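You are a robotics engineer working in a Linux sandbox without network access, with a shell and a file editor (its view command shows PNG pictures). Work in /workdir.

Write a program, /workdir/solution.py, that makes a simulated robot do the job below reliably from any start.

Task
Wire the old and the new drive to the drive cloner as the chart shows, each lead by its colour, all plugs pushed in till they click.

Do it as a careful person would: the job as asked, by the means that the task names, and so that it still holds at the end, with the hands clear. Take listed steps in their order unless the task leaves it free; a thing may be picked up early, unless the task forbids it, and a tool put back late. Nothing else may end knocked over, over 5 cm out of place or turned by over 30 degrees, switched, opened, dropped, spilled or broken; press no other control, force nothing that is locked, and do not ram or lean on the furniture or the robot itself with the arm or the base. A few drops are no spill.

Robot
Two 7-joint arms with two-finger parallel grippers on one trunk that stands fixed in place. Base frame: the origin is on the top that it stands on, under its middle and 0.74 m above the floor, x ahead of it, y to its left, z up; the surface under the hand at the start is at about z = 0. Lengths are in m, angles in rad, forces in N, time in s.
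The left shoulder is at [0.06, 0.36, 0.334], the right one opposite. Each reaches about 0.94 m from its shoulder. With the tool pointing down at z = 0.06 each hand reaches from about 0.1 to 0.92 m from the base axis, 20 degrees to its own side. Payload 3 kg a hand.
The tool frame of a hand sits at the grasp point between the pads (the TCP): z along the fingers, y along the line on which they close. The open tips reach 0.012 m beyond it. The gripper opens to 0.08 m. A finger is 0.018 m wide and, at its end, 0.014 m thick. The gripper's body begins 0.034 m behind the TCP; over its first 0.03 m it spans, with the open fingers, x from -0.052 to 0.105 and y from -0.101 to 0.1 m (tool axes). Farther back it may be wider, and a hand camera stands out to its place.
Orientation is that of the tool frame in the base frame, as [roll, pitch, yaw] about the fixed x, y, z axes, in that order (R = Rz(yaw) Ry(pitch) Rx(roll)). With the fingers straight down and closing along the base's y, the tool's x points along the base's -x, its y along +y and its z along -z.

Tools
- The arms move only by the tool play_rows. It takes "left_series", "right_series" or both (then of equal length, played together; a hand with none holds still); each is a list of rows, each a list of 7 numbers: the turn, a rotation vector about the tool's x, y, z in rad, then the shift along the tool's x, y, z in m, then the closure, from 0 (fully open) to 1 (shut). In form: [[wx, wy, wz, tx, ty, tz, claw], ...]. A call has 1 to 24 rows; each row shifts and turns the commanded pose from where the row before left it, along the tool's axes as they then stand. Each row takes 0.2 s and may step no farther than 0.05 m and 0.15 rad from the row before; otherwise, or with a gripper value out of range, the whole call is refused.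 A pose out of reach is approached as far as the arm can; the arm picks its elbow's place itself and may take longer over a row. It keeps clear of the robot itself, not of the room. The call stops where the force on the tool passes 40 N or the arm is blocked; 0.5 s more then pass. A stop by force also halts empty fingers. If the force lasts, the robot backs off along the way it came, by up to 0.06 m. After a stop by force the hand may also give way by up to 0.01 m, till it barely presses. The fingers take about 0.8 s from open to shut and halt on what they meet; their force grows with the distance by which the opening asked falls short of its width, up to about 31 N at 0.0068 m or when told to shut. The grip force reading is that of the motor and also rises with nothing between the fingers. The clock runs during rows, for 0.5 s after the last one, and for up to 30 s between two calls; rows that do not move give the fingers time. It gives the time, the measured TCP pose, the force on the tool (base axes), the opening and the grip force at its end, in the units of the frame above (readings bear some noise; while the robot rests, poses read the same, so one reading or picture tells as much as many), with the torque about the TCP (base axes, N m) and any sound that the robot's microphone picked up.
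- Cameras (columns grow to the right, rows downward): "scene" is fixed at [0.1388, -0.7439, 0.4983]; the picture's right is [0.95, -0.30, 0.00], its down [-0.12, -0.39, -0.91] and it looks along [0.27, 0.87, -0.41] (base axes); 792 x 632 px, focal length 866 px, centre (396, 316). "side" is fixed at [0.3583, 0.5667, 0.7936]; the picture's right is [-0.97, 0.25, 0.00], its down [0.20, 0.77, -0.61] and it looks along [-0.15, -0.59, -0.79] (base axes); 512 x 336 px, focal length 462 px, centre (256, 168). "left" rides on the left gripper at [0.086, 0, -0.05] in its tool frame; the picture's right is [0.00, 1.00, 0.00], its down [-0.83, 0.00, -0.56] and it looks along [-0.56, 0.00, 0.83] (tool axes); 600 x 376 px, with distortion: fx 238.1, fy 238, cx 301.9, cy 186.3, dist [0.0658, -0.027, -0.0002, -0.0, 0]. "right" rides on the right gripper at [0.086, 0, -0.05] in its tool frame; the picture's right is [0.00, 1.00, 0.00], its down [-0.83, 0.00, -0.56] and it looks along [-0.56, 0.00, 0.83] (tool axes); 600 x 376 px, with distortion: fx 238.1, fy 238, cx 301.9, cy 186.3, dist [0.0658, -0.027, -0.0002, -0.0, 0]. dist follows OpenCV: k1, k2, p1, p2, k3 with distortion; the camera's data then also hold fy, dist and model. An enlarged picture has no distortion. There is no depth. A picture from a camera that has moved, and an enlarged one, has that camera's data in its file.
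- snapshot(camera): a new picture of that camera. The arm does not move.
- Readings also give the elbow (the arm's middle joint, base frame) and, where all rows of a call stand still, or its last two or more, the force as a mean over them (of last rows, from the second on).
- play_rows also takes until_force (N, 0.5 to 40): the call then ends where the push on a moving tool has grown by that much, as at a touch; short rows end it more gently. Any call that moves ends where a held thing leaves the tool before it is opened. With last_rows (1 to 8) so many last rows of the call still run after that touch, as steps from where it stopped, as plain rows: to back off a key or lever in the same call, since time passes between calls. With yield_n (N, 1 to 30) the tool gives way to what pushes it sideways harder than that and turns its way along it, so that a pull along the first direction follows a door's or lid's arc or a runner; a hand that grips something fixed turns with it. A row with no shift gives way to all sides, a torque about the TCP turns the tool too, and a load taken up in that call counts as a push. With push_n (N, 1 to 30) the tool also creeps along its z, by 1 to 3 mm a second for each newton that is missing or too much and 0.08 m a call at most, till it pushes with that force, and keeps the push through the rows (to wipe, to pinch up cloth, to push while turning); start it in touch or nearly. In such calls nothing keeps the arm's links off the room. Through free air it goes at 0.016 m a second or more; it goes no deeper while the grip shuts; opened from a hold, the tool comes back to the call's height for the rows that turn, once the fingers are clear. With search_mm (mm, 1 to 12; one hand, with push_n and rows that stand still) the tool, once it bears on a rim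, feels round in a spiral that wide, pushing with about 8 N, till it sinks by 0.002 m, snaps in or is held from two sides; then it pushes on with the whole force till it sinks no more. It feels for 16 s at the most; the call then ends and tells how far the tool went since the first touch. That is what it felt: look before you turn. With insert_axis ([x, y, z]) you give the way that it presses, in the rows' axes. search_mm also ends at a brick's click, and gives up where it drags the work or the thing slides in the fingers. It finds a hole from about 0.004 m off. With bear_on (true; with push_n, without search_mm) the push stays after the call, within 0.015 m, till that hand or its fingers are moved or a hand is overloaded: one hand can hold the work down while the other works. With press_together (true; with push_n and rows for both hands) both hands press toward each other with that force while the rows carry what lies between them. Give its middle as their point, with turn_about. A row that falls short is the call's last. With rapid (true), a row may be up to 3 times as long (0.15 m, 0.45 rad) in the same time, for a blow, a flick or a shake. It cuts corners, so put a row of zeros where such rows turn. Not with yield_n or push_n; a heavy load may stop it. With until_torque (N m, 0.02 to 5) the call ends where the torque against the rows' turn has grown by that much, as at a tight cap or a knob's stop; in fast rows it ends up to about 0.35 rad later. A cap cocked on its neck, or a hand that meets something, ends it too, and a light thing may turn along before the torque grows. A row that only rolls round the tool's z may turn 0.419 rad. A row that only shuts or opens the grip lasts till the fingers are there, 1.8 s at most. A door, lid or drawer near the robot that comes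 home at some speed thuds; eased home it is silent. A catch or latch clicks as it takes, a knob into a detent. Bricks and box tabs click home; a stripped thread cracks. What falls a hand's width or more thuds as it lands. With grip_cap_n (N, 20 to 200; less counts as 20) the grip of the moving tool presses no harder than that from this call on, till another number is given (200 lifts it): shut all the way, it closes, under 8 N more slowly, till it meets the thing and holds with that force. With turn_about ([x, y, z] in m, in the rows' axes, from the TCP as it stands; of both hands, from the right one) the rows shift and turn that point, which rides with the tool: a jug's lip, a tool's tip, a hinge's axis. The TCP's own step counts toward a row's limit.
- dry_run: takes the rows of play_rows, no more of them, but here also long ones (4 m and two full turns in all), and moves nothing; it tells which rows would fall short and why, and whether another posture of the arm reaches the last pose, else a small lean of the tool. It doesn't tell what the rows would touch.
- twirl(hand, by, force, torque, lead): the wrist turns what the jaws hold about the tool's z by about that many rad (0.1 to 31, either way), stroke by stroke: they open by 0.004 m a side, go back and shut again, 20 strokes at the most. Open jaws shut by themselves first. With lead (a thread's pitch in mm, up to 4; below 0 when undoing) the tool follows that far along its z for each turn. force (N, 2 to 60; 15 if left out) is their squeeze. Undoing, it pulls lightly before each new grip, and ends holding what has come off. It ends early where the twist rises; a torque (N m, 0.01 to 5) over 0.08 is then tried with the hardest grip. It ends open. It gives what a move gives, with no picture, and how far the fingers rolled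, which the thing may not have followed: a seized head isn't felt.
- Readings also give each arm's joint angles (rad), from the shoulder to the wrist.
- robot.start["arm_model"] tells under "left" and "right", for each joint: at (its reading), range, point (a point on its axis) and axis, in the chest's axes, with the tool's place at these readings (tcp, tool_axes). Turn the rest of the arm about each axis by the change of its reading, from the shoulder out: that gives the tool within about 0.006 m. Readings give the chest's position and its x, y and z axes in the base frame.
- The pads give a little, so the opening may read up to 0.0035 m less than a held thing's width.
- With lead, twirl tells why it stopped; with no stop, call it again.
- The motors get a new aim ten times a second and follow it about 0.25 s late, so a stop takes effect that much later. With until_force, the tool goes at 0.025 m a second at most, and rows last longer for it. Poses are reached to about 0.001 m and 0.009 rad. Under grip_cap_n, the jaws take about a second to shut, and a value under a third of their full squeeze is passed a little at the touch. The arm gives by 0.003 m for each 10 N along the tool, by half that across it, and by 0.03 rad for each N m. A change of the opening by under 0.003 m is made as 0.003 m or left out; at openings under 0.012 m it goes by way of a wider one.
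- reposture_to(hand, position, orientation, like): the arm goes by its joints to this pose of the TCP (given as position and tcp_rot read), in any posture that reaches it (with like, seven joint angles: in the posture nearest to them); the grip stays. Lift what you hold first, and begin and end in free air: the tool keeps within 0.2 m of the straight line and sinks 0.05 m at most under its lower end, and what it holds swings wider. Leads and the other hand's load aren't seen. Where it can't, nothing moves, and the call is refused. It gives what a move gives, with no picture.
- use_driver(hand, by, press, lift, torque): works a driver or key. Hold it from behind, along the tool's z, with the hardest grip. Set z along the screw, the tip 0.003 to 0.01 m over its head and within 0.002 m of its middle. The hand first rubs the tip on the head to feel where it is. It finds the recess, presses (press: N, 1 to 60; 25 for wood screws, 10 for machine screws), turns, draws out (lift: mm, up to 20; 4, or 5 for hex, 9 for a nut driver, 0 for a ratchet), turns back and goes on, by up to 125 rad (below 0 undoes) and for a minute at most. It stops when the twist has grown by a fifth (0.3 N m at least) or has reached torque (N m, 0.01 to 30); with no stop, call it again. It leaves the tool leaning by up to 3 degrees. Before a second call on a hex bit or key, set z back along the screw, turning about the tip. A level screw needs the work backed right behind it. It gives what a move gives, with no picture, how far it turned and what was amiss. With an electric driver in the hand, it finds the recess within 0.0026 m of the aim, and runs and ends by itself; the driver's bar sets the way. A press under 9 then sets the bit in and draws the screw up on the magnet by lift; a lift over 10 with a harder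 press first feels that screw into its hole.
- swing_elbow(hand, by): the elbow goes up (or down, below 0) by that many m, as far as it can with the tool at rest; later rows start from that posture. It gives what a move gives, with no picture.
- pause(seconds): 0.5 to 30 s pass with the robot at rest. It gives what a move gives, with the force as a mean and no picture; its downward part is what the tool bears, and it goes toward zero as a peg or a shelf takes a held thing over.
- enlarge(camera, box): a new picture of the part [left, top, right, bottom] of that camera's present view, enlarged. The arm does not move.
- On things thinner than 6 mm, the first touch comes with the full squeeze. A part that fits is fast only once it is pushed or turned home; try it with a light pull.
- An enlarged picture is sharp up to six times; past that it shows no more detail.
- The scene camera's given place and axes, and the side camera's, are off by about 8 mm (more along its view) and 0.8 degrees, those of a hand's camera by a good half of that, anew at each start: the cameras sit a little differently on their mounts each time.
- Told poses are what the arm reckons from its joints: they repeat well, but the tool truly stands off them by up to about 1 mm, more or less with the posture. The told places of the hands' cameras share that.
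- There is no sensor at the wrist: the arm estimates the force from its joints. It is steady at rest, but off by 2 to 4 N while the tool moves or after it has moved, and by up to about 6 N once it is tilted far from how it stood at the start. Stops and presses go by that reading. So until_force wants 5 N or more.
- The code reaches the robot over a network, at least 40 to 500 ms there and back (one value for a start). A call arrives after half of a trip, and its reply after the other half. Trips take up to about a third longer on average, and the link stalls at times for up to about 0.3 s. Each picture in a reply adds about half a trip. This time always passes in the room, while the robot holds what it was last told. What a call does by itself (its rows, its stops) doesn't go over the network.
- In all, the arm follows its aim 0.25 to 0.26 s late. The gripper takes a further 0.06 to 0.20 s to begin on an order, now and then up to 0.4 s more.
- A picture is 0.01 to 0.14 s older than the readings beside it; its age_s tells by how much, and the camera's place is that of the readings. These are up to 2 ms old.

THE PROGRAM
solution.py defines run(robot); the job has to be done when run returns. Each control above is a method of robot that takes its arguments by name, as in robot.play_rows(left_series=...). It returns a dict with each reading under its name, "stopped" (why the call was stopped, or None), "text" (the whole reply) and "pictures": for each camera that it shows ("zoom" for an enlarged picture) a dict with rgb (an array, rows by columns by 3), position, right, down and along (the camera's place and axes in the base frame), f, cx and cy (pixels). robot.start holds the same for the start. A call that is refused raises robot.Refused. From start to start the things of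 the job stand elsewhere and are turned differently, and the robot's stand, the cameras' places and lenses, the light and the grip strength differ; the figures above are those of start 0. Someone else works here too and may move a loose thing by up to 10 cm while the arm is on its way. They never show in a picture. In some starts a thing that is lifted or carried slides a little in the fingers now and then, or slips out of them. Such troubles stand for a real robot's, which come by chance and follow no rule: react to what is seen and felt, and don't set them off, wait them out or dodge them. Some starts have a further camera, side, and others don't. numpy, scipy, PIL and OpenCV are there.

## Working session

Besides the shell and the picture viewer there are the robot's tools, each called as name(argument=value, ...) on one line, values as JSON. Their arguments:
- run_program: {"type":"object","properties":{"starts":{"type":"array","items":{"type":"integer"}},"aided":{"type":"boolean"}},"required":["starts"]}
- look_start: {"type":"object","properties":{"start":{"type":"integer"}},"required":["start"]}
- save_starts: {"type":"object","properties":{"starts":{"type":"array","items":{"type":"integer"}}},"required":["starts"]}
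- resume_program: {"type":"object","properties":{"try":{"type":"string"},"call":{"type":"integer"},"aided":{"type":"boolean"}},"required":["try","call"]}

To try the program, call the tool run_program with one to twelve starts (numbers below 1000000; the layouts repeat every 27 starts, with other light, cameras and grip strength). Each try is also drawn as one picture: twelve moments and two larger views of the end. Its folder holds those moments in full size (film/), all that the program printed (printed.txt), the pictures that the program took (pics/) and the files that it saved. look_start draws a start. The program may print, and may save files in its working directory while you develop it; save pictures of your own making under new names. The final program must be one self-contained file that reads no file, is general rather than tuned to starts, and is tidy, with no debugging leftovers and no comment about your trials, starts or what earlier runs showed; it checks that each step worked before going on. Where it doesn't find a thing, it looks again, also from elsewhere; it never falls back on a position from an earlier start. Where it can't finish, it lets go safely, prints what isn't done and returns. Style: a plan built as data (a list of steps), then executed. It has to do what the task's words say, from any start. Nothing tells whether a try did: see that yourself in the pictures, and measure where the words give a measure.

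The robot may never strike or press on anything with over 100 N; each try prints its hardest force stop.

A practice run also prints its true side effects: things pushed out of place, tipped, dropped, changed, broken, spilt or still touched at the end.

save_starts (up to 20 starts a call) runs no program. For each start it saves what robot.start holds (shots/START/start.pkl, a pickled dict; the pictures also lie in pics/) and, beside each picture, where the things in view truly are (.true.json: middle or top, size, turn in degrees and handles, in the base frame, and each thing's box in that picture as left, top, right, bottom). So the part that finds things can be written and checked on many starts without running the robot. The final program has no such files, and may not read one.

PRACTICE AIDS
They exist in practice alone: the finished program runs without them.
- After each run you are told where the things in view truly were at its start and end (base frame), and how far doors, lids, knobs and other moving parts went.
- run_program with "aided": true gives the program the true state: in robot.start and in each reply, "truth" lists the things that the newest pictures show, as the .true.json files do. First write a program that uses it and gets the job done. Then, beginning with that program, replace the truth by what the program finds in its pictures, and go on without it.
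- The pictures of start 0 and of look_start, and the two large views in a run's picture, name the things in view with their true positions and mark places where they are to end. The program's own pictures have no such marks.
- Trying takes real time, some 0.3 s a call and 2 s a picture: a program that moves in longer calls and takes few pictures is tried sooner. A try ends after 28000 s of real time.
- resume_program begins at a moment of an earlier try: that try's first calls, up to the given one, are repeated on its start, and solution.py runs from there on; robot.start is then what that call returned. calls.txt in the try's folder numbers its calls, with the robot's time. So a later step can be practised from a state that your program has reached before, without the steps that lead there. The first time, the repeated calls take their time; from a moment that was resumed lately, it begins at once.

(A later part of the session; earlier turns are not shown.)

View /workdir/runs/039_start270026/film.png

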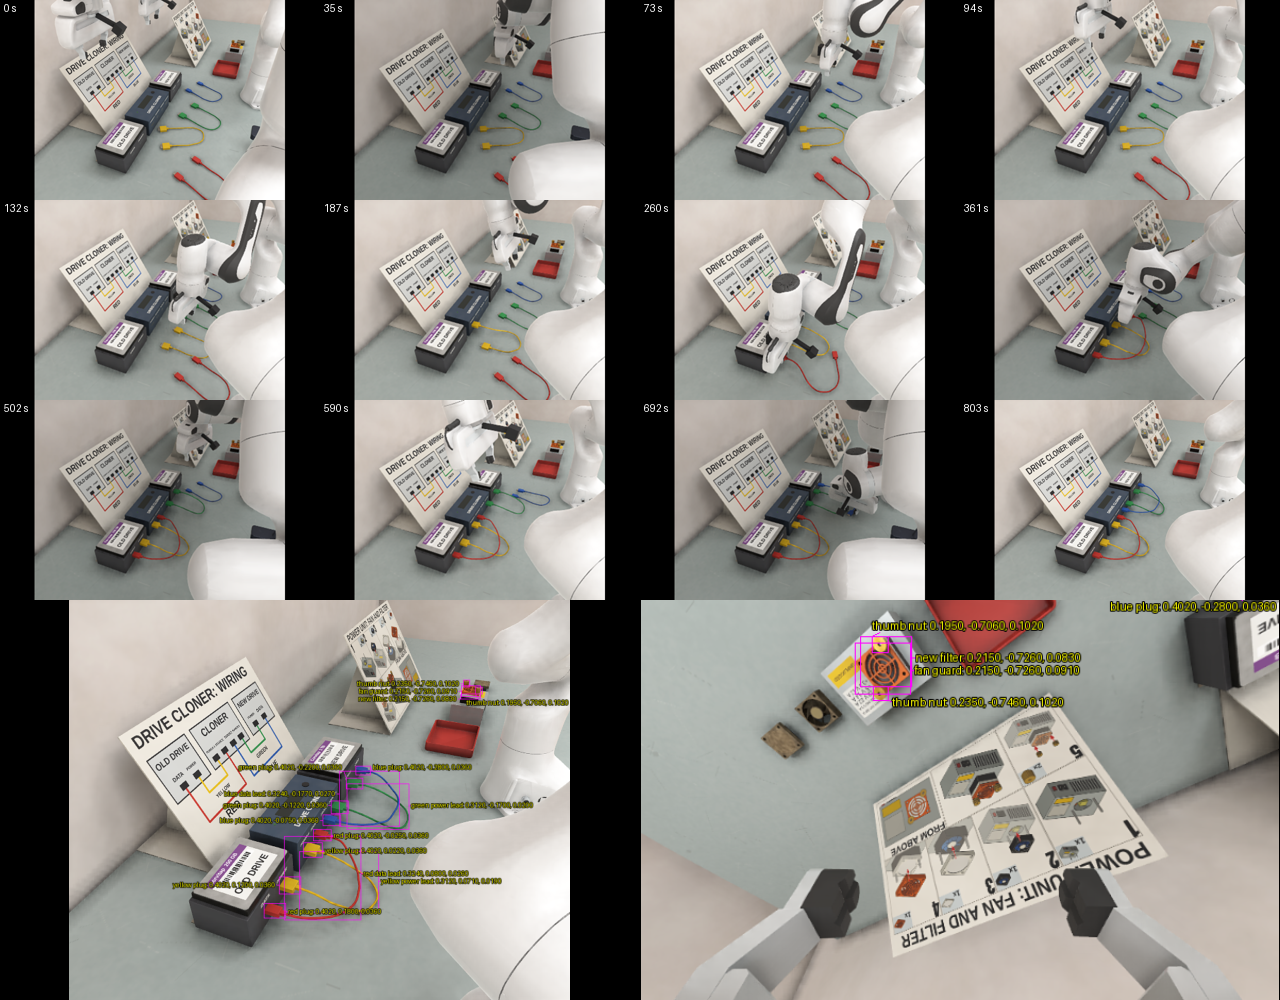

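View /workdir/runs/039_start270020/film.png

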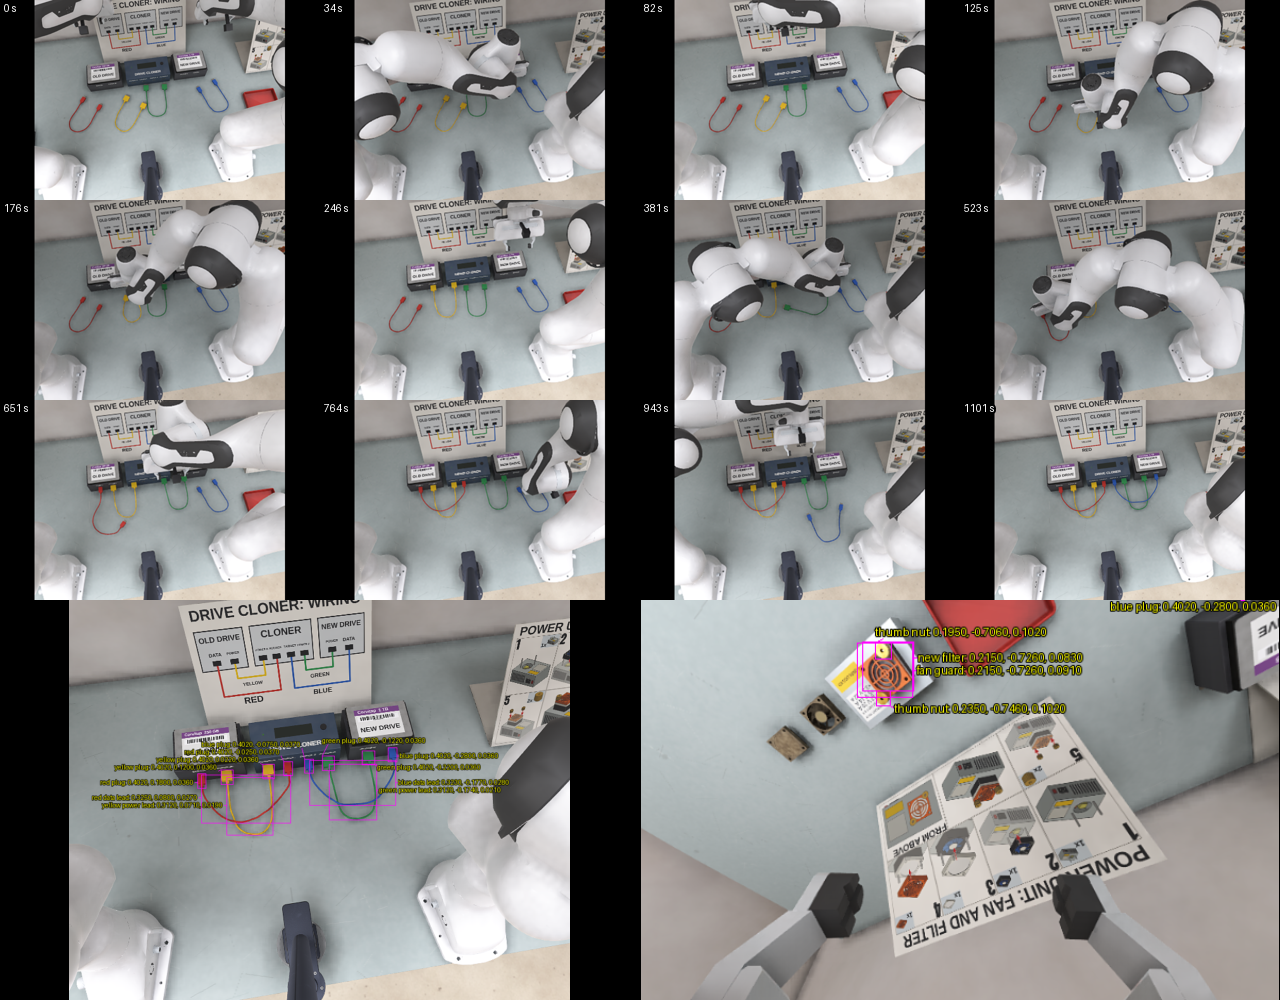

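```bash
cd /workdir && for d in runs/03[789]_*; do echo "$d: $(tr '\n' '|' < $d/printed.txt)"; done; echo; grep -nE "open\(|pickle|truth|imwrite|\.save|DEBUG|debug|import |time\.sleep|TODO|trial|start [0-9]" solution.py; echo; sed -n 1,520p solution.py
```

```text
runs/037_start270004: All plugs are in.|
runs/037_start270007: All plugs are in.|
runs/037_start270008: All plugs are in.|
runs/037_start270009: All plugs are in.|
runs/037_start270010: All plugs are in.|
runs/037_start270011: All plugs are in.|
runs/037_start270013: All plugs are in.|
runs/037_start270014: All plugs are in.|
runs/037_start270016: All plugs are in.|
runs/037_start270017: All plugs are in.|
runs/037_start270018: All plugs are in.|
runs/037_start270024: All plugs are in.|
runs/038_start270000: All plugs are in.|
runs/038_start270001: All plugs are in.|
runs/038_start270002: All plugs are in.|
runs/038_start270003: All plugs are in.|
runs/038_start270005: All plugs are in.|
runs/038_start270006: All plugs are in.|
runs/038_start270012: All plugs are in.|
runs/038_start270015: All plugs are in.|
runs/039_start270019: All plugs are in.|
runs/039_start270020: All plugs are in.|
runs/039_start270021: All plugs are in.|
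runs/039_start270022: All plugs are in.|
runs/039_start270023: All plugs are in.|
runs/039_start270025: All plugs are in.|
runs/039_start270026: Trying to find the ports with the left camera: 9 ports are seen instead of 8.|All plugs are in.|

7:from contextlib import suppress
8:from dataclasses import dataclass, field, replace
9:from itertools import permutations, product
11:import cv2
12:import numpy as np
13:from scipy import ndimage
14:from scipy.optimize import least_squares
15:from scipy.spatial import cKDTree
16:from scipy.spatial.transform import Rotation

"""Wire the old and the new drive to the drive cloner as the chart shows.

The hand cameras find the ports, read the chart and map the leads in 3-D. A plug that the
fingers can't get at is first drawn into the open by its cord. Each plug is then gripped by its
sides, measured in the hand against its port, and pushed in till it clicks.
"""
from contextlib import suppress
from dataclasses import dataclass, field, replace
from itertools import permutations, product

import cv2
import numpy as np
from scipy import ndimage
from scipy.optimize import least_squares
from scipy.spatial import cKDTree
from scipy.spatial.transform import Rotation

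COLOURS = ("red", "yellow", "green", "blue")
UP, LEVEL = np.array([0.0, 0.0, 1.0]), np.array([1.0, 1.0, 0.0])

# The robot (m).
SHOULDERS = {"left": np.array([0.06, 0.36, 0.334]), "right": np.array([0.06, -0.36, 0.334])}
FINGERS_DOWN = np.diag([-1.0, 1.0, -1.0])
CAMERA_PLACE = np.array([0.0867, 0.0, -0.05])
CAMERA_AXES = np.array([[0.0, 1.0, 0.0], [-0.827, 0.0, -0.562], [-0.562, 0.0, 0.827]])
FULL_OPENING = 0.08
TIP = 0.0125
FINGER_HALF_WIDTH = 0.009
FINGER_THICKNESS = 0.0145
HAND_UNDERSIDE = np.array([[x, side * y, -0.034] for side in (-1, 1)
                           for x, y in ((-0.052, 0.03), (-0.021, 0.101), (0.03, 0.101), (0.105, 0.03))])
TRAVEL_Z, HOVER_Z, CARRY_Z, GUARDED_Z = 0.2, 0.095, 0.064, 0.048
CLEAR_OF_OWN_SHOULDER, CLEAR_OF_OTHER_ARM, CLEAR_OF_TRUNK, CLEAR_OF_BENCH = 0.34, 0.22, 0.175, 0.0007

# The parts (m). A plug's frame sits in its body: x points to the tongue, y across, z up.
PLUG_LENGTH, PLUG_HEIGHT, PLUG_ROUNDING = 0.026, 0.010, 0.0012
PLUG_WIDTHS = {"data": 0.017, "power": 0.025}
TONGUE_LENGTH = 0.008
RELIEF = np.array([0.007, 0.007, 0.006])
TAIL_OFFSET = PLUG_LENGTH / 2 + RELIEF[0]
CORD_RADIUS, CORD_LENGTH = 0.002, 0.28
RIM_WIDTHS, RIM_HEIGHT = {"data": 0.013, "power": 0.02104}, 0.00587
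PORT_COUNT, DEVICE_HEIGHT, ROW_HALF_LENGTH = 8, 0.077, 0.285


class Setback(Exception):
    """A step did not work out; looking again and another try may mend it."""


# ---------------------------------------------------------------- geometry

def unit(v):
    return v / np.linalg.norm(v, axis=-1, keepdims=True)


def turn(rotvec):
    return Rotation.from_rotvec(rotvec).as_matrix()


def heading(yaw):
    return np.array([np.cos(yaw), np.sin(yaw), 0.0])


def yaw_of(direction):
    return np.arctan2(direction[..., 1], direction[..., 0])


def wrapped(angle, period=2 * np.pi):
    return (angle + period / 2) % period - period / 2


def at_height(point, z):
    return np.array([point[0], point[1], z])


@dataclass
class Pose:
    place: np.ndarray
    axes: np.ndarray

    def to_base(self, points):
        return np.asarray(points) @ self.axes.T + self.place

    def to_local(self, points):
        return (np.asarray(points) - self.place) @ self.axes

    def __matmul__(self, other):
        return Pose(self.to_base(other.place), self.axes @ other.axes)

    def inverse(self):
        return Pose(-self.place @ self.axes, self.axes.T)

    def shifted(self, shift):
        return Pose(self.place + shift, self.axes)

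    def lifted_to(self, z):
        return Pose(at_height(self.place, z), self.axes)

    def turned(self, yaw):
        return Pose(self.place, turn(yaw * UP) @ self.axes)

    def nudged(self, change):
        """This pose after a shift and a turn (six numbers) in its own axes."""
        return self @ Pose(change[:3], turn(change[3:6]))

    def turn_to(self, other):
        return Rotation.from_matrix(self.axes.T @ other.axes).as_rotvec()

    @property
    def yaw(self):
        return yaw_of(self.axes[:, 0])

    @property
    def facing(self):
        """For a tool: the heading in which its camera looks."""
        return yaw_of(-self.axes[:, 0])

    @property
    def pitch(self):
        return np.arcsin(self.axes[2, 0])


def level_pose(place, yaw):
    return Pose(np.asarray(place, float), turn(yaw * UP))


def tool_pose(place, yaw, lean=0.0):
    """Fingers down, closing across the heading `yaw`, their tips swung forward by `lean`."""
    return Pose(np.asarray(place, float), turn(yaw * UP) @ turn([0.0, -lean, 0.0]) @ FINGERS_DOWN)


def tool_pose_for_camera(place, yaw, lean):
    pose = tool_pose(place, yaw, lean)
    return pose.shifted(-pose.axes @ CAMERA_PLACE)


def box_corners(half):
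    return np.array(list(product((-1, 1), repeat=3))) * half


# ---------------------------------------------------------------- pictures

def sample(image, pixels):
    """Bilinear values of a one-channel image at (column, row) places; 0 outside it."""
    return ndimage.map_coordinates(image, [pixels[..., 1], pixels[..., 0]], order=1, cval=0.0)


def largest_patch(mask):
    labels, _ = ndimage.label(mask)
    return mask & (labels == np.bincount(labels[mask], minlength=1).argmax())


@dataclass
class Calibration:
    """How a camera truly sits on its hand (a shift and a turn), and its white balance."""
    mount: np.ndarray = field(default_factory=lambda: np.zeros(6))
    gains: np.ndarray = field(default_factory=lambda: np.ones(3))


class View:
    """An undistorted picture, corrected by its camera's calibration."""

    def __init__(self, picture, calibration):
        self.rgb = (np.asarray(picture["rgb"]) * calibration.gains).astype(np.float32)
        self.focal = picture["f"]
        self.centre = np.array([picture["cx"], picture["cy"]]) - 0.5
        axes = np.array([picture["right"], picture["down"], picture["along"]], float).T
        self.told = Pose(np.array(picture["position"], float), Rotation.from_matrix(axes).as_matrix())
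        self.camera = self.told.nudged(calibration.mount)
        self._tints = {}

    def project(self, points, mount=None):
        local = (self.camera if mount is None else self.told.nudged(mount)).to_local(points)
        return self.centre + self.focal * local[..., :2] / np.maximum(local[..., 2:], 1e-3)

    def rays(self, pixels):
        slopes = (np.asarray(pixels, float) - self.centre) / self.focal
        return np.concatenate([slopes, np.ones_like(slopes[..., :1])], axis=-1) @ self.camera.axes.T

    def shows(self, pixels, margin=2):
        height, width = self.rgb.shape[:2]
        return np.all((pixels >= margin) & (pixels < np.array([width, height]) - 1 - margin), axis=-1)

    def above_fingers(self, pixels):
        return pixels[..., 1] < self.centre[1] + 0.26 * self.focal

    def pixels_per_metre(self, point):
        return self.focal / self.camera.to_local(point)[2]

    def grey(self, blur=0.7):
        return cv2.GaussianBlur(self.rgb.mean(axis=2), (0, 0), blur)

    def tint(self, colour):
        """How purely each pixel has a lead's colour: about 1 on that lead, about 0 elsewhere."""
        if colour not in self._tints:
            smooth = cv2.GaussianBlur(self.rgb, (0, 0), 0.6)
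            red, green, blue = np.moveaxis(smooth / (smooth.max(axis=2, keepdims=True) + 25), 2, 0)
            excess, neutral, pure = {
                "red": (red - green - np.abs(green - blue), 0.05, 0.5),
                "yellow": (np.minimum(red, green) - blue - np.maximum(green - red, 0), 0.05, 0.52),
                "green": (green - np.maximum(red, blue), 0.04, 0.34),
                "blue": (blue - np.maximum(red, green), 0.08, 0.42),
            }[colour]
            self._tints[colour] = np.clip((excess - neutral) / (pure - neutral), 0, 1)
        return self._tints[colour]

    def other_tints(self, colour=None):
        return np.max([self.tint(other) for other in COLOURS if other != colour], axis=0)


def strongest(response, offsets):
    """Per row of `response`: the offset of its peak, between samples, and the peak's height."""
    rows = np.arange(len(response))
    best = np.clip(response.argmax(axis=1), 1, len(offsets) - 2)
    before, peak, after = (response[rows, best + k] for k in (-1, 0, 1))
    fraction = np.clip(0.5 * (before - after) / np.minimum(before - 2 * peak + after, -1e-6), -1, 1)
    return offsets[best] + fraction * (offsets[1] - offsets[0]), peak


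def search_across(image, pixels, normals, reach, taps):
    """Slide a filter, given as (offset, weight) taps, along each normal to its best match."""
    offsets = np.arange(-reach, reach + 0.25, 0.5)
    response = sum(weight * sample(image, pixels[:, None] + (offsets + tap)[:, None] * normals[:, None])
                   for tap, weight in taps)
    offset, strength = strongest(response, offsets)
    return pixels + offset[:, None] * normals, strength


def normals_in(view, points, along, outward):
    """Unit normals in the picture of 3-D edges, pointing to their `outward` side."""
    pixels = view.project(points)
    normals = unit(view.project(points + 1e-3 * along) - pixels)[:, ::-1] * [1, -1]
    side = np.sum((view.project(points + 1e-3 * outward) - pixels) * normals, axis=1)
    return pixels, normals * np.where(side < 0, -1, 1)[:, None]


@dataclass
class Sighting:
    """Points of a model, and where in a view the edges through them were found."""
    view: View
    points: np.ndarray
    found: np.ndarray
    normals: np.ndarray

    def misses(self, points, mount=None):
        return np.sum((self.view.project(points, mount) - self.found) * self.normals, axis=1)


def solve(misses, start, spread, prior=0.0):
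    """Robust least squares for parameters that lie within about `spread` of `prior`."""
    def residuals(x):
        miss = misses(x * spread)
        return np.concatenate([miss / (1 + miss ** 2 / 4) ** 0.25, x - prior / spread])
    return least_squares(residuals, start / spread, method="lm", max_nfev=40 * len(start)).x * spread


# ---------------------------------------------------------------- arms

class Arm:
    """One arm with its gripper and its camera."""

    def __init__(self, robot, side):
        self.robot, self.side = robot, side
        self.outward = np.sign(SHOULDERS[side][1])
        self.across = SHOULDERS[side] * [0, -2, 0]
        self.readings = robot.start
        self.lens = robot.start["pictures"][side]
        self.claw = 0.0
        self.calibration = Calibration()
        self.ports, self.shortfalls = [], []
        self.heard = ""

    @property
    def pose(self):
        angles = self.readings[self.side + "_tcp_rot"]
        return Pose(np.array(self.readings[self.side + "_position"], float),
                    Rotation.from_euler("xyz", angles).as_matrix())

    @property
    def opening(self):
        return self.readings[self.side + "_width"]

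    def wrist(self, pose):
        """From the shoulder to the wrist, with the tool at a pose."""
        return pose.to_base([0.0, 0.0, -0.21]) - SHOULDERS[self.side]

    def twist(self, pose):
        """About the angle of the last joint, with the tool at a pose."""
        return wrapped(self.outward * (pose.facing - yaw_of(self.wrist(pose))) + 0.6) - 0.6

    def strain(self, pose):
        """About how far (m) a pose lies outside the range in which this arm moves with ease."""
        wrist = self.wrist(pose)
        distance = np.linalg.norm(wrist, axis=-1)
        to_shoulder, to_other_arm, to_trunk = np.linalg.norm([wrist, wrist - self.across, pose.place] * LEVEL, axis=-1)
        excess = np.max([0.31 - distance, distance - 0.73, 0.1 * (np.abs(self.twist(pose) + 0.5) - 2.4),
                         0.1 * (CLEAR_OF_OWN_SHOULDER - to_shoulder), CLEAR_OF_OTHER_ARM - to_other_arm,
                         CLEAR_OF_TRUNK - to_trunk], axis=0)
        missed = sum(np.linalg.norm((pose.place - place) * LEVEL, axis=-1) < 0.025 for place in self.shortfalls)
        return excess.clip(min=0) + 0.008 * missed

    def roomy(self, pose, farther=0.0):
        """The pose moved out from both shoulders, to where the hand has room to go up and down."""
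        for shoulder, clearance in ((0.0, CLEAR_OF_OWN_SHOULDER), (self.across, CLEAR_OF_OTHER_ARM + 0.05)):
            away = (self.wrist(pose) - shoulder) * LEVEL
            pose = pose.shifted(max(clearance + farther - np.linalg.norm(away), 0.0) * unit(away))
        return pose

    def note(self, readings):
        """Keep a move's readings and sounds; tell why it stopped, if it did."""
        self.readings = readings
        self.heard += str(readings.get("heard") or "")
        return readings["stopped"]

    def play(self, steps, **options):
        """Play turn-and-shift steps with the present closure; tell why they stopped, if they did."""
        rows = [[*map(float, step), self.claw] for step in steps]
        for first in range(0, len(rows), 24):
            if self.note(self.robot.play_rows(**{self.side + "_series": rows[first:first + 24]}, **options)):
                break
        return self.readings["stopped"]

    def glide(self, *waypoints, stride=0.045, **options):
        """Go in straight lines through the waypoints; tell why the arm stopped, if it did."""
        steps, here = [], self.pose
        for goal in waypoints:
            rotation, shift = here.turn_to(goal), goal.place - here.place
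            count = int(max(np.linalg.norm(shift) / stride, np.linalg.norm(rotation) / min(0.14, 6 * stride))) + 1
            if steps:
                steps.append(np.zeros(6))
            steps += [np.r_[rotation, shift @ here.axes @ turn(rotation * k / count)] / count for k in range(count)]
            here = goal
        return self.play(steps, **options)

    def move(self, *waypoints, within=0.004, **options):
        """Glide through free air, and make sure of the arrival; a low place that is missed is kept in mind."""
        goal = waypoints[-1]
        for route in (waypoints, [goal], [goal]):
            stopped = self.glide(*route, **options)
            if stopped:
                raise Setback(f"the {self.side} arm {stopped}")
            miss = np.linalg.norm(self.pose.place - goal.place)
            if miss < within and np.linalg.norm(self.pose.turn_to(goal)) < 0.02:
                return
        if miss > max(within, 0.003) or np.linalg.norm(self.pose.turn_to(goal)) > 0.04:
            if goal.place[2] <= HOVER_Z:
                self.shortfalls.append(goal.place)
            raise Setback(f"the {self.side} arm does not reach {goal.place.round(3)}")

    def carry(self, *waypoints, within=0.004):
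        """Move with a lead in the hand: slowly, and no farther than till it tugs."""
        self.move(*waypoints, within=within, stride=0.015, until_force=12)

    def lower_to(self, goal):
        """Go down gently, no farther than to a touch or to just over the bench; tell what is left of the way."""
        goal = goal.lifted_to(max(goal.place[2], TIP + FINGER_HALF_WIDTH * abs(goal.pitch) + CLEAR_OF_BENCH))
        for above, stride in ((0.003, 0.005), (0.0, 0.0006), (0.0, 0.0006)):
            stage = goal.shifted(above * UP)
            if self.pose.place[2] > stage.place[2] + 0.0004 and self.glide(stage, stride=stride, until_force=7):
                break
        return self.pose.place[2] - goal.place[2]

    def rise(self, height=TRAVEL_Z):
        """Go up till the hand clears all things, and out from the shoulders if the arm is cramped."""
        if self.pose.place[2] < HOVER_Z - 0.01:
            self.glide(self.pose.lifted_to(HOVER_Z), stride=0.02)
        for farther in (0.0, 0.03, 0.06):
            if self.pose.place[2] < height - 0.015:
                roomy = self.roomy(self.pose, farther)
                if np.linalg.norm(roomy.place - self.pose.place) > 0.005:
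                    self.glide(roomy, stride=0.02)
                self.glide(self.pose.lifted_to(height))
        if self.pose.place[2] < TRAVEL_Z - 0.03:
            raise Setback(f"the {self.side} hand does not get clear of the bench")

    def travel(self, goal, within=0.004):
        """Go to a pose by way of a height that clears all things, and arrive with the elbow up."""
        self.rise()
        above = self.roomy(goal.lifted_to(TRAVEL_Z)) if goal.place[2] <= HOVER_Z else goal
        above = above.lifted_to(max(above.place[2], TRAVEL_Z))
        like = [-self.outward * yaw_of(self.wrist(above)), 0.2, 0.0, 2.2, 0.0, 0.8, self.twist(above)]
        try:
            stopped = self.note(self.robot.reposture_to(
                hand=self.side, position=above.place.tolist(), like=list(map(float, like)),
                orientation=Rotation.from_matrix(above.axes).as_euler("xyz").tolist()))
        except self.robot.Refused:
            stopped = self.glide(above)
        if stopped:
            raise Setback(f"the {self.side} arm {stopped}")
        if np.linalg.norm(self.pose.place - goal.place) > within:
            self.move(goal, within=within)

    def aim_fingers(self, opening):
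        """Ask for an opening, which the fingers take up during the next rows."""
        self.claw = float(np.clip(1 - opening / FULL_OPENING, 0, 1))

    def set_fingers(self, opening):
        self.aim_fingers(opening)
        if self.play([np.zeros(6)]):
            self.play([np.zeros(6)])

    def look(self, points=None):
        """A picture of the camera's whole field, or enlarged to frame the given points."""
        size = np.array(self.lens["rgb"].shape[1::-1], float)
        middle, half = size / 2, size / 2
        if points is not None:
            camera = (self.pose @ Pose(CAMERA_PLACE, CAMERA_AXES.T)).nudged(self.calibration.mount)
            local = camera.to_local(points)
            slopes = np.clip(local[:, :2] / np.maximum(local[:, 2:], 1e-3), -1.3, 1.3)
            radius2 = np.minimum(np.sum(slopes ** 2, axis=1, keepdims=True), 1.8)
            k1, k2 = self.lens.get("dist", (0, 0))[:2]
            pixels = self.lens["f"] * slopes * (1 + k1 * radius2 + k2 * radius2 ** 2)
            pixels += [self.lens["cx"], self.lens["cy"]]
            half = size / 2 * np.clip(np.max(np.ptp(pixels, axis=0) / size), 1 / 6, 1)
            middle = np.clip((pixels.min(axis=0) + pixels.max(axis=0)) / 2, half, size - half)
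        box = [int(round(edge)) for edge in (*(middle - half), *(middle + half))]
        return View(self.robot.enlarge(camera=self.side, box=box)["pictures"]["zoom"], self.calibration)


# ---------------------------------------------------------------- devices, ports and chart

@dataclass
class Port:
    """A port; its frame sits on the device's face, with x pointing in and y to the left."""
    kind: str
    pose: Pose


def find_row(view):
    """The frame at the middle of the foot of the devices' dark front faces, or None."""
    xs, ys = np.arange(0.2, 0.62, 0.002), np.arange(-0.5, 0.5, 0.002)
    ground = np.stack([*np.meshgrid(xs, ys, indexing="ij"), np.zeros((len(xs), len(ys)))], axis=-1)
    pixels = view.project(ground)
    seen = view.shows(pixels) & view.above_fingers(pixels)
    grey = sample(view.grey(), pixels)
    on_lead = sample(view.other_tints(), pixels) > 0.6
    dark = seen & ~on_lead & (grey < 0.56 * np.median(grey[seen & (ground[..., 0] < 0.4)]))
    dark = ndimage.binary_opening(dark, np.ones((5, 12)))
    dark &= largest_patch(ndimage.binary_dilation(dark, np.ones((3, 21))))
    foot = np.c_[xs[dark.argmax(axis=0)], ys][dark.any(axis=0)]
    if len(foot) < 100:
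        return None

    def on_line(yaw):
        depth = foot @ heading(yaw)[:2]
        close = np.abs(depth[:, None] - depth) < 0.004
        return foot[close[close.sum(axis=1).argmax()]]

    line = max(map(on_line, np.radians(np.arange(-35, 35.1, 1))), key=len)
    slope, intercept = np.polyfit(line[:, 1], line[:, 0], 1)
    middle = (line[0, 1] + line[-1, 1]) / 2
    return level_pose([intercept + slope * middle, middle, 0.0], -np.arctan(slope))


def pad_edges(opening):
    """Tool-frame edges between the dark pads and the light fingers: points, directions, light side."""
    points, along, outward = [], [], []
    for side, t in product((-1, 1), np.linspace(0, 1, 10)):
        points += [[0.00875, side * (opening / 2 + 0.00946), -0.004 + 0.011 * t],
                   [0.007 - 0.014 * t, side * (opening / 2 + 0.00803), -0.00594]]
        along += [[0, 0, 1], [1, 0, 0]]
        outward += [[0, side, 0]] * 2
    return np.array(points), np.array(along, float), np.array(outward, float)


def sight_pads(view, tool, opening):
    """Find the pads' edges, whose places are known, in a picture of the open fingers."""
    points, along, outward = pad_edges(opening)
    points, along, outward = tool.to_base(points), along @ tool.axes.T, outward @ tool.axes.T
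    _, normals = normals_in(view, points, along, outward)
    shifts = np.array(list(product(np.arange(-0.015, 0.0151, 0.001), repeat=3)))
    pixels = view.project(points + shifts[:, None])
    grey, gap = view.grey(1.5), 0.0012 * view.pixels_per_metre(tool.place)
    contrast = np.log(sample(grey, pixels + gap * normals) + 10) - np.log(sample(grey, pixels - gap * normals) + 10)
    fit = np.sum(np.minimum(contrast, 0.9) * view.shows(pixels, gap + 1), axis=1)
    mount = np.r_[-shifts[fit > fit.max() - 0.3].mean(axis=0) @ view.told.axes, np.zeros(3)]
    for reach in (2 * gap, gap):
        found, strength = search_across(view.grey(), view.project(points, mount), normals, reach, [(1, 1), (-1, -1)])
        sighting = Sighting(view, points, found, normals)
        mount = solve(lambda x: sighting.misses(points, x) / 0.4, mount, np.full(6, 0.01))
    if np.mean((np.abs(sighting.misses(points, mount)) < 1.2) & (strength > 8)) < 0.75:
        raise Setback("the finger pads are not made out")
    return sighting


def white_balance(pads):
    """Channel gains that make the light fingers beside the pads a neutral grey."""
    beside = (pads.found + 5 * pads.normals).round().astype(int)
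    columns, rows = beside[pads.view.shows(beside)].T
    colours = pads.view.rgb[rows, columns]
    return np.clip(np.median(colours[:, 1:2] / np.maximum(colours, 1), axis=0), 0.85, 1.15)


def rim_edges(kind):
    """Points on the middle of a port's light rim, in the port's frame, with direction and outside."""
    half_width, half_height = RIM_WIDTHS[kind] / 2, RIM_HEIGHT / 2
    points, along, outward = [], [], []
    for side in (-1, 1):
        for t in np.linspace(-0.8, 0.8, 7):
            points.append([0, t * half_width, side * half_height])
            along.append([0, 1, 0])
            outward.append([0, 0, side])
        for t in np.linspace(-0.5, 0.5, 4):
            points.append([0, side * half_width, t * half_height])
            along.append([0, 0, 1])
            outward.append([0, side, 0])
    return np.array(points), np.array(along, float), np.array(outward, float)


def sight_rim(view, port):
    """Fit a rim that shows about where `port` says: the edges found, and the port as seen."""
    points, along, outward = rim_edges(port.kind)
    pose, scale = port.pose, view.pixels_per_metre(port.pose.place)
    side, grey = max(1.5, 0.0008 * scale), view.grey(max(0.6, 0.0002 * scale))
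    for reach in (0.0012, 0.0007):
        base = pose.to_base(points)
        pixels, normals = normals_in(view, base, along @ pose.axes.T, outward @ pose.axes.T)
        found, strength = search_across(grey, pixels, normals, max(1.5, reach * scale),
                                        [(0, 2), (side, -1), (-side, -1)])
        sighting = Sighting(view, points, found, normals)
```

```bash
cd /workdir && ls runs/039_start270020; sed -n '1,6p;150,165p' runs/039_start270020/calls.txt | cut -c1-260; echo; for d in runs/03[789]_*; do echo "$d clicks=$(grep -ci click $d/calls.txt) thud=$(grep -ci thud $d/calls.txt) slip=$(grep -ciE 'slip|slid|left the|leaves' $d/calls.txt) blocked=$(grep -ci block $d/calls.txt) stop=$(grep -ci stop $d/calls.txt)"; done; md5sum solution.py
```

```text
calls.txt
film
film.png
pics
printed.txt
solution.py
1 0.9 s play_rows
2 3.9 s reposture_to
3 5.3 s play_rows
4 7.8 s reposture_to
5 11.7 s reposture_to
6 12.7 s play_rows
150 220.3 s play_rows
151 220.6 s enlarge
152 222.0 s play_rows
153 226.8 s play_rows
154 228.0 s play_rows
155 229.2 s play_rows
156 230.4 s play_rows
157 231.6 s play_rows
158 231.8 s enlarge
159 233.6 s play_rows
160 235.1 s reposture_to
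161 236.1 s play_rows
162 236.4 s enlarge
163 238.7 s reposture_to
164 239.7 s play_rows
165 240.0 s enlarge

runs/037_start270004 clicks=0 thud=0 slip=0 blocked=0 stop=0
runs/037_start270007 clicks=0 thud=0 slip=0 blocked=0 stop=0
runs/037_start270008 clicks=0 thud=0 slip=0 blocked=0 stop=0
runs/037_start270009 clicks=0 thud=0 slip=0 blocked=0 stop=0
runs/037_start270010 clicks=0 thud=0 slip=0 blocked=0 stop=0
runs/037_start270011 clicks=0 thud=0 slip=0 blocked=0 stop=0
runs/037_start270013 clicks=0 thud=0 slip=0 blocked=0 stop=0
runs/037_start270014 clicks=0 thud=0 slip=0 blocked=0 stop=0
runs/037_start270016 clicks=0 thud=0 slip=0 blocked=0 stop=0
runs/037_start270017 clicks=0 thud=0 slip=0 blocked=0 stop=0
runs/037_start270018 clicks=0 thud=0 slip=0 blocked=0 stop=0
runs/037_start270024 clicks=0 thud=0 slip=0 blocked=0 stop=0
runs/038_start270000 clicks=0 thud=0 slip=0 blocked=0 stop=0
runs/038_start270001 clicks=0 thud=0 slip=0 blocked=0 stop=0
runs/038_start270002 clicks=0 thud=0 slip=0 blocked=0 stop=0
runs/038_start270003 clicks=0 thud=0 slip=0 blocked=0 stop=0
runs/038_start270005 clicks=0 thud=0 slip=0 blocked=0 stop=0
runs/038_start270006 clicks=0 thud=0 slip=0 blocked=0 stop=0
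runs/038_start270012 clicks=0 thud=0 slip=0 blocked=0 stop=0
runs/038_start270015 clicks=0 thud=0 slip=0 blocked=0 stop=0
runs/039_start270019 clicks=0 thud=0 slip=0 blocked=0 stop=0
runs/039_start270020 clicks=0 thud=0 slip=0 blocked=0 stop=0
runs/039_start270021 clicks=0 thud=0 slip=0 blocked=0 stop=0
runs/039_start270022 clicks=0 thud=0 slip=0 blocked=0 stop=0
runs/039_start270023 clicks=0 thud=0 slip=0 blocked=0 stop=0
runs/039_start270025 clicks=0 thud=0 slip=0 blocked=0 stop=0
runs/039_start270026 clicks=0 thud=0 slip=0 blocked=0 stop=0
1d8338744daca7cc5c3fab1ca308c5c3  solution.py
```

```bash
cd /workdir && sed -n 1090,1478p solution.py
```

```text
    def use(self, arm):
        if arm is not self.arm:
            self.park(self.arm)
            self.arm = arm

    def change_arms(self):
        self.use(next(arm for arm in self.arms if arm is not self.arm))

    def easiest_arm(self, *poses):
        return min(self.arms, key=lambda arm: max(map(arm.strain, poses)) + 0.001 * (arm is not self.arm))

    def let_go(self):
        """Open the fingers a little, then wide once they are over the leads, and raise the hand."""
        arm = self.arm
        self.origin = self.scene = None
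        if arm.pose.place[2] < HOVER_Z - 0.01:
            if arm.claw > 0.99:
                arm.set_fingers(max(arm.opening + 0.009, 0.016))
                arm.glide(arm.pose.shifted(0.014 * UP), stride=0.007)
                arm.set_fingers(0.045)
            arm.glide(arm.pose.lifted_to(HOVER_Z), stride=0.02)

    def recover(self):
        """After a setback: put back what the hand still holds, and let go."""
        arm = self.arm
        if self.origin is not None and arm.opening > 0.001:
            here = arm.pose
            if here.place[2] > 0.035:
                here = here.shifted(-0.012 * self.row.axes[:, 0]).lifted_to(CARRY_Z)
            arm.glide(here, self.origin.lifted_to(here.place[2]), stride=0.015, until_force=12)
            arm.lower_to(arm.pose.lifted_to(self.origin.place[2]))
        self.let_go()

    # ---- looking

    def look_from(self, place, yaw, lean, points=None):
        self.arm.aim_fingers(FULL_OPENING)
        self.arm.travel(tool_pose_for_camera(place, yaw, lean), within=0.03)
        self.arm.set_fingers(FULL_OPENING)
        return self.arm.look(points)

    def find_devices(self, attempt):
        place = np.array([[0.24, 0.0, 0.38], [0.3, 0.1, 0.4], [0.3, -0.1, 0.4]])[attempt % 3]
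        self.row = find_row(self.look_from(place, 0.0, -0.26))
        if self.row is None:
            raise Setback("the devices are not seen")

    def find_ports(self, attempt, arm):
        """Measure the ports with this arm's camera, which calibrates the camera as well."""
        self.use(arm)
        arm.calibration, views, pads = Calibration(), [], None
        for index, aside in enumerate(arm.outward * np.array([0.2, 0.12, 0.0, -0.12, -0.2]) * (1 - 0.1 * attempt)):
            depth, height = ((0.13, 0.18), (0.17, 0.21))[(index + attempt) % 2]
            part = self.row.to_base(box_corners([0.0, 0.15, 0.02]) + [0.0, aside, 0.035])
            views.append(self.look_from(self.row.to_base([-depth, aside, height]), self.row.yaw, 0.0, part))
            if index == attempt:
                fingers = arm.look(arm.pose.to_base(box_corners([0.02, 0.058, 0.012])))
                pads = sight_pads(fingers, arm.pose, arm.opening)
        arm.ports, mount = adjust_ports(self.row, pads, views)
        arm.calibration = Calibration(mount, white_balance(pads))
        middle = np.mean([port.pose.place for port in arm.ports], axis=0)
        self.row = level_pose(at_height(middle, 0.0), arm.ports[0].pose.yaw)

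    def read_wiring(self, attempt):
        """Read from the chart which colour goes to which port; each lead must join ports of one kind."""
        place = self.row.to_base([0.03 * attempt, 0.0, 0.38])
        whole = self.look_from(place, self.row.yaw, 0.0)
        pixels = np.concatenate(list(chart_lines(whole, self.row).values()))
        box = box_corners([45.0, 20.0, 0.0])[:, :2]
        close = self.arm.look(whole.camera.place + whole.rays((pixels[::5, None] + box).reshape(-1, 2)))
        wiring = read_chart(chart_lines(close, self.row))
        kinds = {(colour, port.kind) for colour, port in zip(wiring, self.arm.ports)}
        if len(wiring) != PORT_COUNT or len(kinds) != len(COLOURS):
            raise Setback("the chart is not made out")
        self.wiring, self.kinds, self.order = wiring, dict(kinds), list(COLOURS)

    def survey(self, attempt):
        """Map the leads, unless the map still holds; each further attempt looks from other places."""
        if any("pop" in arm.heard for arm in self.arms):
            self.check_ports(attempt)
        if self.scene is None:
            width, depth, height = ((1.0, 0.0, 0.32), (0.8, 0.04, 0.3), (0.6, 0.07, 0.33))[attempt % 3]
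            stations = [(self.row.to_base([-out - depth, self.arm.outward * aside * width, height]), lean + 2 * depth)
                        for aside, out, lean in SURVEY_STATIONS]
            if self.arm.outward * self.row.to_local(self.arm.pose.place)[1] < 0:
                stations.reverse()
            views = [self.look_from(place, self.row.yaw, lean) for place, lean in stations]
            self.scene = Scene(views, self.row, self.kinds)
        return [self.lead(colour, 0.6 if attempt < 3 else 0.3) for colour in self.order]

    def ports_of(self, colour):
        return [index for index, wanted in enumerate(self.wiring) if wanted == colour]

    def lead(self, colour, least_match):
        """A lead as the map shows it; a plug that is seen in its port without a click is in doubt."""
        indices, plugs = self.ports_of(colour), self.scene.plugs(colour, least_match)
        seats = [seat_of(self.arm.ports[index]) for index in indices]
        for index, seat in zip(indices, seats):
            elsewhere = [plug for plug in plugs if np.linalg.norm(plug.pose.place - seat.place) > 0.008]
            if len(elsewhere) < len(plugs) and index not in self.clicked:
                self.clicked.add(index)
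                self.doubtful.add(index)
                self.checked.discard(index)
            plugs = elsewhere
        home = {end for end, index in enumerate(indices) if index in self.clicked}
        plugs = sorted(plugs[:2 - len(home)], key=lambda plug: -self.row.to_local(plug.pose.place)[1])
        return Lead(colour, self.row, seats, home, dict(zip(sorted({0, 1} - home), plugs)))

    def surroundings(self, leads, lead, end):
        earlier = [other for rank, other in enumerate(leads)
                   if other is not lead and (rank < leads.index(lead) or len(other.home) == 2)]
        return Surroundings(self.scene, lead, end, earlier, self.tried, self.arms)

    # ---- handling

    def take(self, grip):
        """Check from close by that the plug still lies there, then go down and grip."""
        arm, self.scene = self.arm, None
        self.tried.append(grip.tool.place)
        hover = grip.tool.lifted_to(HOVER_Z)
        nearer = hover.shifted((grip.plug.pose.place - hover.place) * LEVEL / 2)
        arm.aim_fingers(grip.opening)
        arm.travel(nearer if arm.strain(nearer) <= arm.strain(hover) + 0.005 else hover)
        spread = np.array([0.002, 0.002, 0.0005, 0.1, 0.1, 0.1])
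        plug = fit_plug([arm.look(grip.plug.frame(0.01))], grip.plug, spread, CLOSE_REACHES)
        shift = (plug.pose.place - grip.plug.pose.place) * LEVEL
        if plug.match < 0.55 * grip.plug.match or np.linalg.norm(shift) > 0.006:
            raise Setback(f"the {plug.colour} plug is no longer where it was seen")
        tool = grip.tool.shifted(shift).turned(0.0 if grip.slack else wrapped(plug.pose.yaw - grip.plug.pose.yaw))
        if device_gap(tool, self.row) < 0.002:
            tool = grip.tool
        above = tool.lifted_to(max(GUARDED_Z, tool.place[2] + 0.015))
        arm.move(tool.lifted_to(HOVER_Z), above, within=0.001, stride=0.02)
        if arm.lower_to(tool) > 0.0055:
            raise Setback(f"the fingers come down on something beside the {plug.colour} plug")
        arm.set_fingers(0.0)
        least, most = (0.0008, 0.0085) if grip.slack else 2 * plug.half[1] + np.array([-0.003, 0.001])
        if not least < arm.opening < most:
            raise Setback(f"the fingers close to {arm.opening:.4f} m on the {plug.colour} lead")
        self.origin, self.hold = arm.pose, centred(arm.pose.inverse() @ plug.pose)
        return plug

    def slide_back(self, plug):
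        """Draw the gripped plug back along the top, so that its tongue does not lift a cord."""
        self.arm.glide(self.arm.pose.shifted(0.0015 * UP - 0.02 * heading(plug.pose.yaw)), stride=0.005, until_force=12)

    def draw_out(self, candidates, must_gain):
        """Bring that one of the plugs to a better place for which it is easiest; tell whether one was moved."""
        best = (np.inf, None, None, None)
        for around in candidates:
            for grip, arm in product(around.drawing_grips(), self.arms):
                price = grip.cost + 100 * arm.strain(grip.tool) + 0.3 * (arm is not self.arm)
                if arm.strain(grip.tool) < 0.02 and price < best[0]:
                    cost, goal = around.open_place(grip, arm, must_gain)
                    best = min(best, (price + cost, grip, arm, goal), key=lambda choice: choice[0])
        _, grip, arm, goal = best
        if goal is None:
            return False
        self.use(arm)
        self.checked.clear()
        plug = self.take(grip)
        if not grip.slack:
            self.slide_back(plug)
        height = max(arm.pose.place[2], TIP + (0.012 if grip.slack else 0.014))
        arm.carry(arm.pose.lifted_to(height), goal.lifted_to(height))
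        arm.lower_to(goal)
        self.tried.pop()
        self.let_go()
        return True

    def measure_hold(self, plug, port):
        """Measure how the plug sits between the fingers, and where the port shows beside it."""
        arm = self.arm
        expected = plug.at(arm.pose @ self.hold)
        view = arm.look(np.concatenate([expected.frame(0.003), port.pose.to_base(box_corners([0.0, 0.014, 0.007]))]))
        spread = np.array([0.004, 0.0007, 0.003, 0.02, 0.2, 0.02])
        for ahead, pitch in product((0.0, -0.005, 0.005), (0.0, -0.3, 0.3)):
            start = expected.at(expected.pose.nudged(np.array([ahead, 0, 0, 0, pitch, 0])))
            held = fit_plug([view], start, spread, (0.003, 0.002, 0.001, 0.0005))
            if held.match > 0.7:
                break
        else:
            raise Setback(f"the {plug.colour} plug is not made out between the fingers")
        self.hold = arm.pose.inverse() @ held.pose
        for _, seen in find_rims(view, port.pose, (0.018, -0.01, 0.01)):
            eye, spot = port.pose.to_local([view.camera.place, seen.pose.place])
            on_face = spot - (spot - eye) * spot[0] / (spot[0] - eye[0])
            if seen.kind == port.kind and np.linalg.norm(on_face) < 0.003:
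                return Port(port.kind, port.pose.shifted(port.pose.axes @ on_face))
        return port

    def offering(self, port, gap):
        """The tool pose that holds the plug square to the port, `gap` short of home."""
        seat = seat_of(port, gap)
        tool = tool_pose(np.zeros(3), port.pose.yaw, max(-(tool_pose(np.zeros(3), 0.0) @ self.hold).pitch, -0.03))
        return tool.shifted(seat.place - (tool @ self.hold).place)

    def push_home(self, port):
        """Push straight in, feeling for the opening; tell whether the plug clicked."""
        arm, inward = self.arm, port.pose.axes[:, 0]
        clicks = arm.heard.count("snap")
        arm.play([np.zeros(6)] * 5, push_n=30, search_mm=4, insert_axis=list(map(float, inward @ arm.pose.axes)))
        short = -seat_of(port).to_local((arm.pose @ self.hold).place)[0]
        if arm.heard.count("snap") == clicks and short < 0.005:
            arm.glide(arm.pose.shifted(0.012 * inward), stride=0.001, until_force=24)
        return arm.heard.count("snap") > clicks

    def plug_in(self, grip, index):
        """Carry a plug to its port, push it in till it clicks, let go, and see that it sits."""
        arm, port = self.arm, self.arm.ports[index]
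        self.checked.clear()
        plug = self.take(grip)
        self.slide_back(plug)
        arm.carry(arm.pose.lifted_to(CARRY_Z), self.offering(port, STANDOFF + 0.02).lifted_to(CARRY_Z))
        for _ in range(3):
            arm.carry(self.offering(port, STANDOFF), within=0.001)
            seen = self.measure_hold(plug, port)
            home = self.offering(seen, 0.0)
            if not -0.013 < self.hold.place[0] < 0.0025 or abs(home.pitch) > 0.45 or device_gap(home, self.row) < 0:
                raise Setback(f"the {plug.colour} plug has slid too far between the fingers")
            arm.carry(self.offering(seen, TONGUE_LENGTH + 0.003), within=0.0007)
            if self.push_home(seen):
                break
            arm.glide(arm.pose.shifted(-0.015 * port.pose.axes[:, 0]), stride=0.005)
        else:
            raise Setback(f"the {plug.colour} plug does not click into port {index + 1}")
        self.clicked.add(index)
        self.tried.pop()
        self.let_go()
        self.check_port(index)
        if index not in self.clicked:
            raise Setback(f"the {plug.colour} plug has not stayed in port {index + 1}")

    def check_port(self, index):
        """From just above a port, see whether its plug is there; if it is in doubt, press it home again."""
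        port = self.arm.ports[index]
        home = Plug(self.wiring[index], port.kind, seat_of(port))
        spread = np.array([0.004, 0.001, 0.0001, 0.03, 0.05, 0.05])
        plug = fit_plug([self.arm.look(home.frame(0.008))], home, spread, CLOSE_REACHES)
        offset = home.pose.to_local(plug.pose.place)
        if plug.match < 0.45 or np.any(np.abs(offset[1:]) > 0.004):
            self.clicked.discard(index)
        elif index in self.doubtful or offset[0] < -0.002:
            self.doubtful.add(index)
            self.take(Grip(plug, side_grip_pose(plug), 2 * plug.half[1] + 0.011, 0.0, 0.0))
            self.origin = None
            self.push_home(port)
            self.let_go()
        self.doubtful.discard(index)
        self.checked.add(index)

    # ---- the steps of the wiring

    def check_ports(self, attempt):
        """Look at the plugs not seen since a lead was last handled; after a pop, all are in doubt."""
        for arm in self.arms:
            if "pop" in arm.heard:
                self.doubtful, self.checked = set(self.clicked), set()
            arm.heard = ""
        for index in sorted(self.clicked - self.checked):
            port = self.arm.ports[index]
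            hover = side_grip_pose(Plug(self.wiring[index], port.kind, seat_of(port))).lifted_to(HOVER_Z)
            self.use(self.easiest_arm(hover))
            self.arm.aim_fingers(0.04)
            self.arm.travel(hover)
            self.check_port(index)

    def choose_lead(self, attempt):
        """Settle the order of the leads that are not in yet, and take up the first of them."""
        self.colour = None
        if len(self.clicked) < PORT_COUNT:
            leads = self.survey(attempt)
            self.order = lead_order(self.scene, leads, self.turns)
            self.colour = next((colour for colour in self.order if set(self.ports_of(colour)) - self.clicked), None)
        if self.colour:
            self.turns[self.colour] += 1

    def make_room(self, attempt):
        """Move the plugs of later leads away from where this lead is going to hang."""
        for _ in range(6 - 2 * attempt if self.colour else 0):
            leads = self.survey(attempt)
            current = leads[self.order.index(self.colour)]
            in_the_way = [self.surroundings(leads, lead, end) for lead in leads for end, plug in lead.loose.items()
                          if lead is not current and current.overhang(plug.pose.place) > 0.003]
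            if not self.draw_out(in_the_way, must_gain=True):
                return

    def connect_end(self, attempt, ends):
        """Plug in an end of the lead, so that `ends` of them are in; first bring its plugs to good places."""
        for draws in range(6):
            if not self.colour or len(self.clicked.intersection(self.ports_of(self.colour))) >= ends:
                return
            leads = self.survey(attempt)
            lead = leads[self.order.index(self.colour)]
            if len(lead.home) + len(lead.loose) < 2:
                if draws < 2 and self.uncover(leads, lead):
                    continue
                if attempt < 3 or not lead.loose:
                    self.change_arms()
                    raise Setback(f"a {lead.colour} plug is not seen")
            plugs = [self.surroundings(leads, lead, end) for end in lead.loose]
            choices, awkward = self.ways_in(plugs, tolerance=1.0 + draws + attempt)
            unease = min((choice[0] for choice in choices), default=0.0)
            if awkward and (draws < 3 or len(awkward) == len(plugs)) and self.draw_out(awkward, must_gain=False):
                continue
            if unease > 0.01 and draws < 5 and self.draw_out(plugs, must_gain=True):
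                continue
            if not choices:
                raise Setback(f"there is no room to grip the {lead.colour} lead")
            _, grip, arm, index = min(choices, key=lambda choice: choice[0] + 0.002 * choice[1].cost)
            self.use(arm)
            self.plug_in(grip, index)
        if len(self.clicked.intersection(self.ports_of(self.colour))) < ends:
            raise Setback(f"the {self.colour} plug is still hard to get at")

    def uncover(self, leads, lead):
        """Move away a plug that lies on this lead and may hide one of its plugs; tell whether there was one."""
        cloud = self.scene.clouds[lead.colour]
        on_top = [self.surroundings(leads, other, end) for other in leads for end, plug in other.loose.items()
                  if other is not lead and plug.pose.place[2] > 0.008
                  and np.any(np.linalg.norm(cloud - plug.pose.place, axis=1) < 0.04)]
        return self.draw_out(on_top, must_gain=False)

    def ways_in(self, plugs, tolerance):
        """The ways to plug in a lead's loose ends, each with its partner's unease; and the awkward plugs."""
        choices, awkward = [], []
        for around in plugs:
            lead, end = around.lead, around.end
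            approach = side_grip_pose(around.plug.at(lead.seats[end]), back=STANDOFF + 0.02).lifted_to(CARRY_Z)
            grips = [(grip, self.easiest_arm(grip.tool, approach)) for grip in around.side_grips()]
            grips = [(grip, arm) for grip, arm in grips if max(map(arm.strain, (grip.tool, approach))) < 0.02]
            if not grips or grips[0][0].clash + 2.5 * grips[0][0].shallow + 3 * around.caught() > tolerance:
                awkward.append(around)
            if grips:
                partner = lead.loose.get(1 - end)
                unease = lead.unease(1 - end, partner.pose.place, around.earlier) if partner else 0.0
                choices.append((unease, *grips[0], self.ports_of(lead.colour)[end]))
        return choices, awkward


# ---------------------------------------------------------------- the plan

@dataclass
class Step:
    aim: str
    action: object
    arguments: tuple = ()
    attempts: int = 3
    essential: bool = False


def build_plan(job):
    """All steps of the job. The spare rounds do nothing unless a lead is left over."""
    preparation = [Step("move the hands out of the view", job.park_both, essential=True),
                   Step("find the devices", job.find_devices, essential=True),
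                   *(Step(f"find the ports with the {arm.side} camera", job.find_ports, (arm,), 4, essential=True)
                     for arm in job.arms),
                   Step("read the chart", job.read_wiring, essential=True)]
    one_lead = [Step("choose the next lead", job.choose_lead),
                Step("make room for the lead", job.make_room),
                Step("plug in one end of the lead", job.connect_end, (1,), 5),
                Step("plug in the other end of the lead", job.connect_end, (2,), 5)]
    check = [Step("check the plugs", job.check_ports)]
    spare_rounds = 2 * (2 * one_lead + check)
    return preparation + len(COLOURS) * one_lead + check + spare_rounds


def carry_out(job, step):
    """Try a step till it works or its attempts are used up; tell whether it worked."""
    setbacks = (Setback, job.arm.robot.Refused)
    for attempt in range(step.attempts):
        try:
            step.action(attempt, *step.arguments)
            return True
        except setbacks as setback:
            print(f"Trying to {step.aim}: {setback}.")
            with suppress(*setbacks):
                job.recover()
    return False


def run(robot):
    job = Job(robot)
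    for step in build_plan(job):
        if not carry_out(job, step) and step.essential:
            break
    carry_out(job, Step("clear the hands", job.park_both))
    missing = [f"port {index + 1}" for index in range(PORT_COUNT) if index not in job.clicked - job.doubtful]
    print(f"Not done: no plug sits in {', '.join(missing)} (from the left)." if missing else "All plugs are in.")
```

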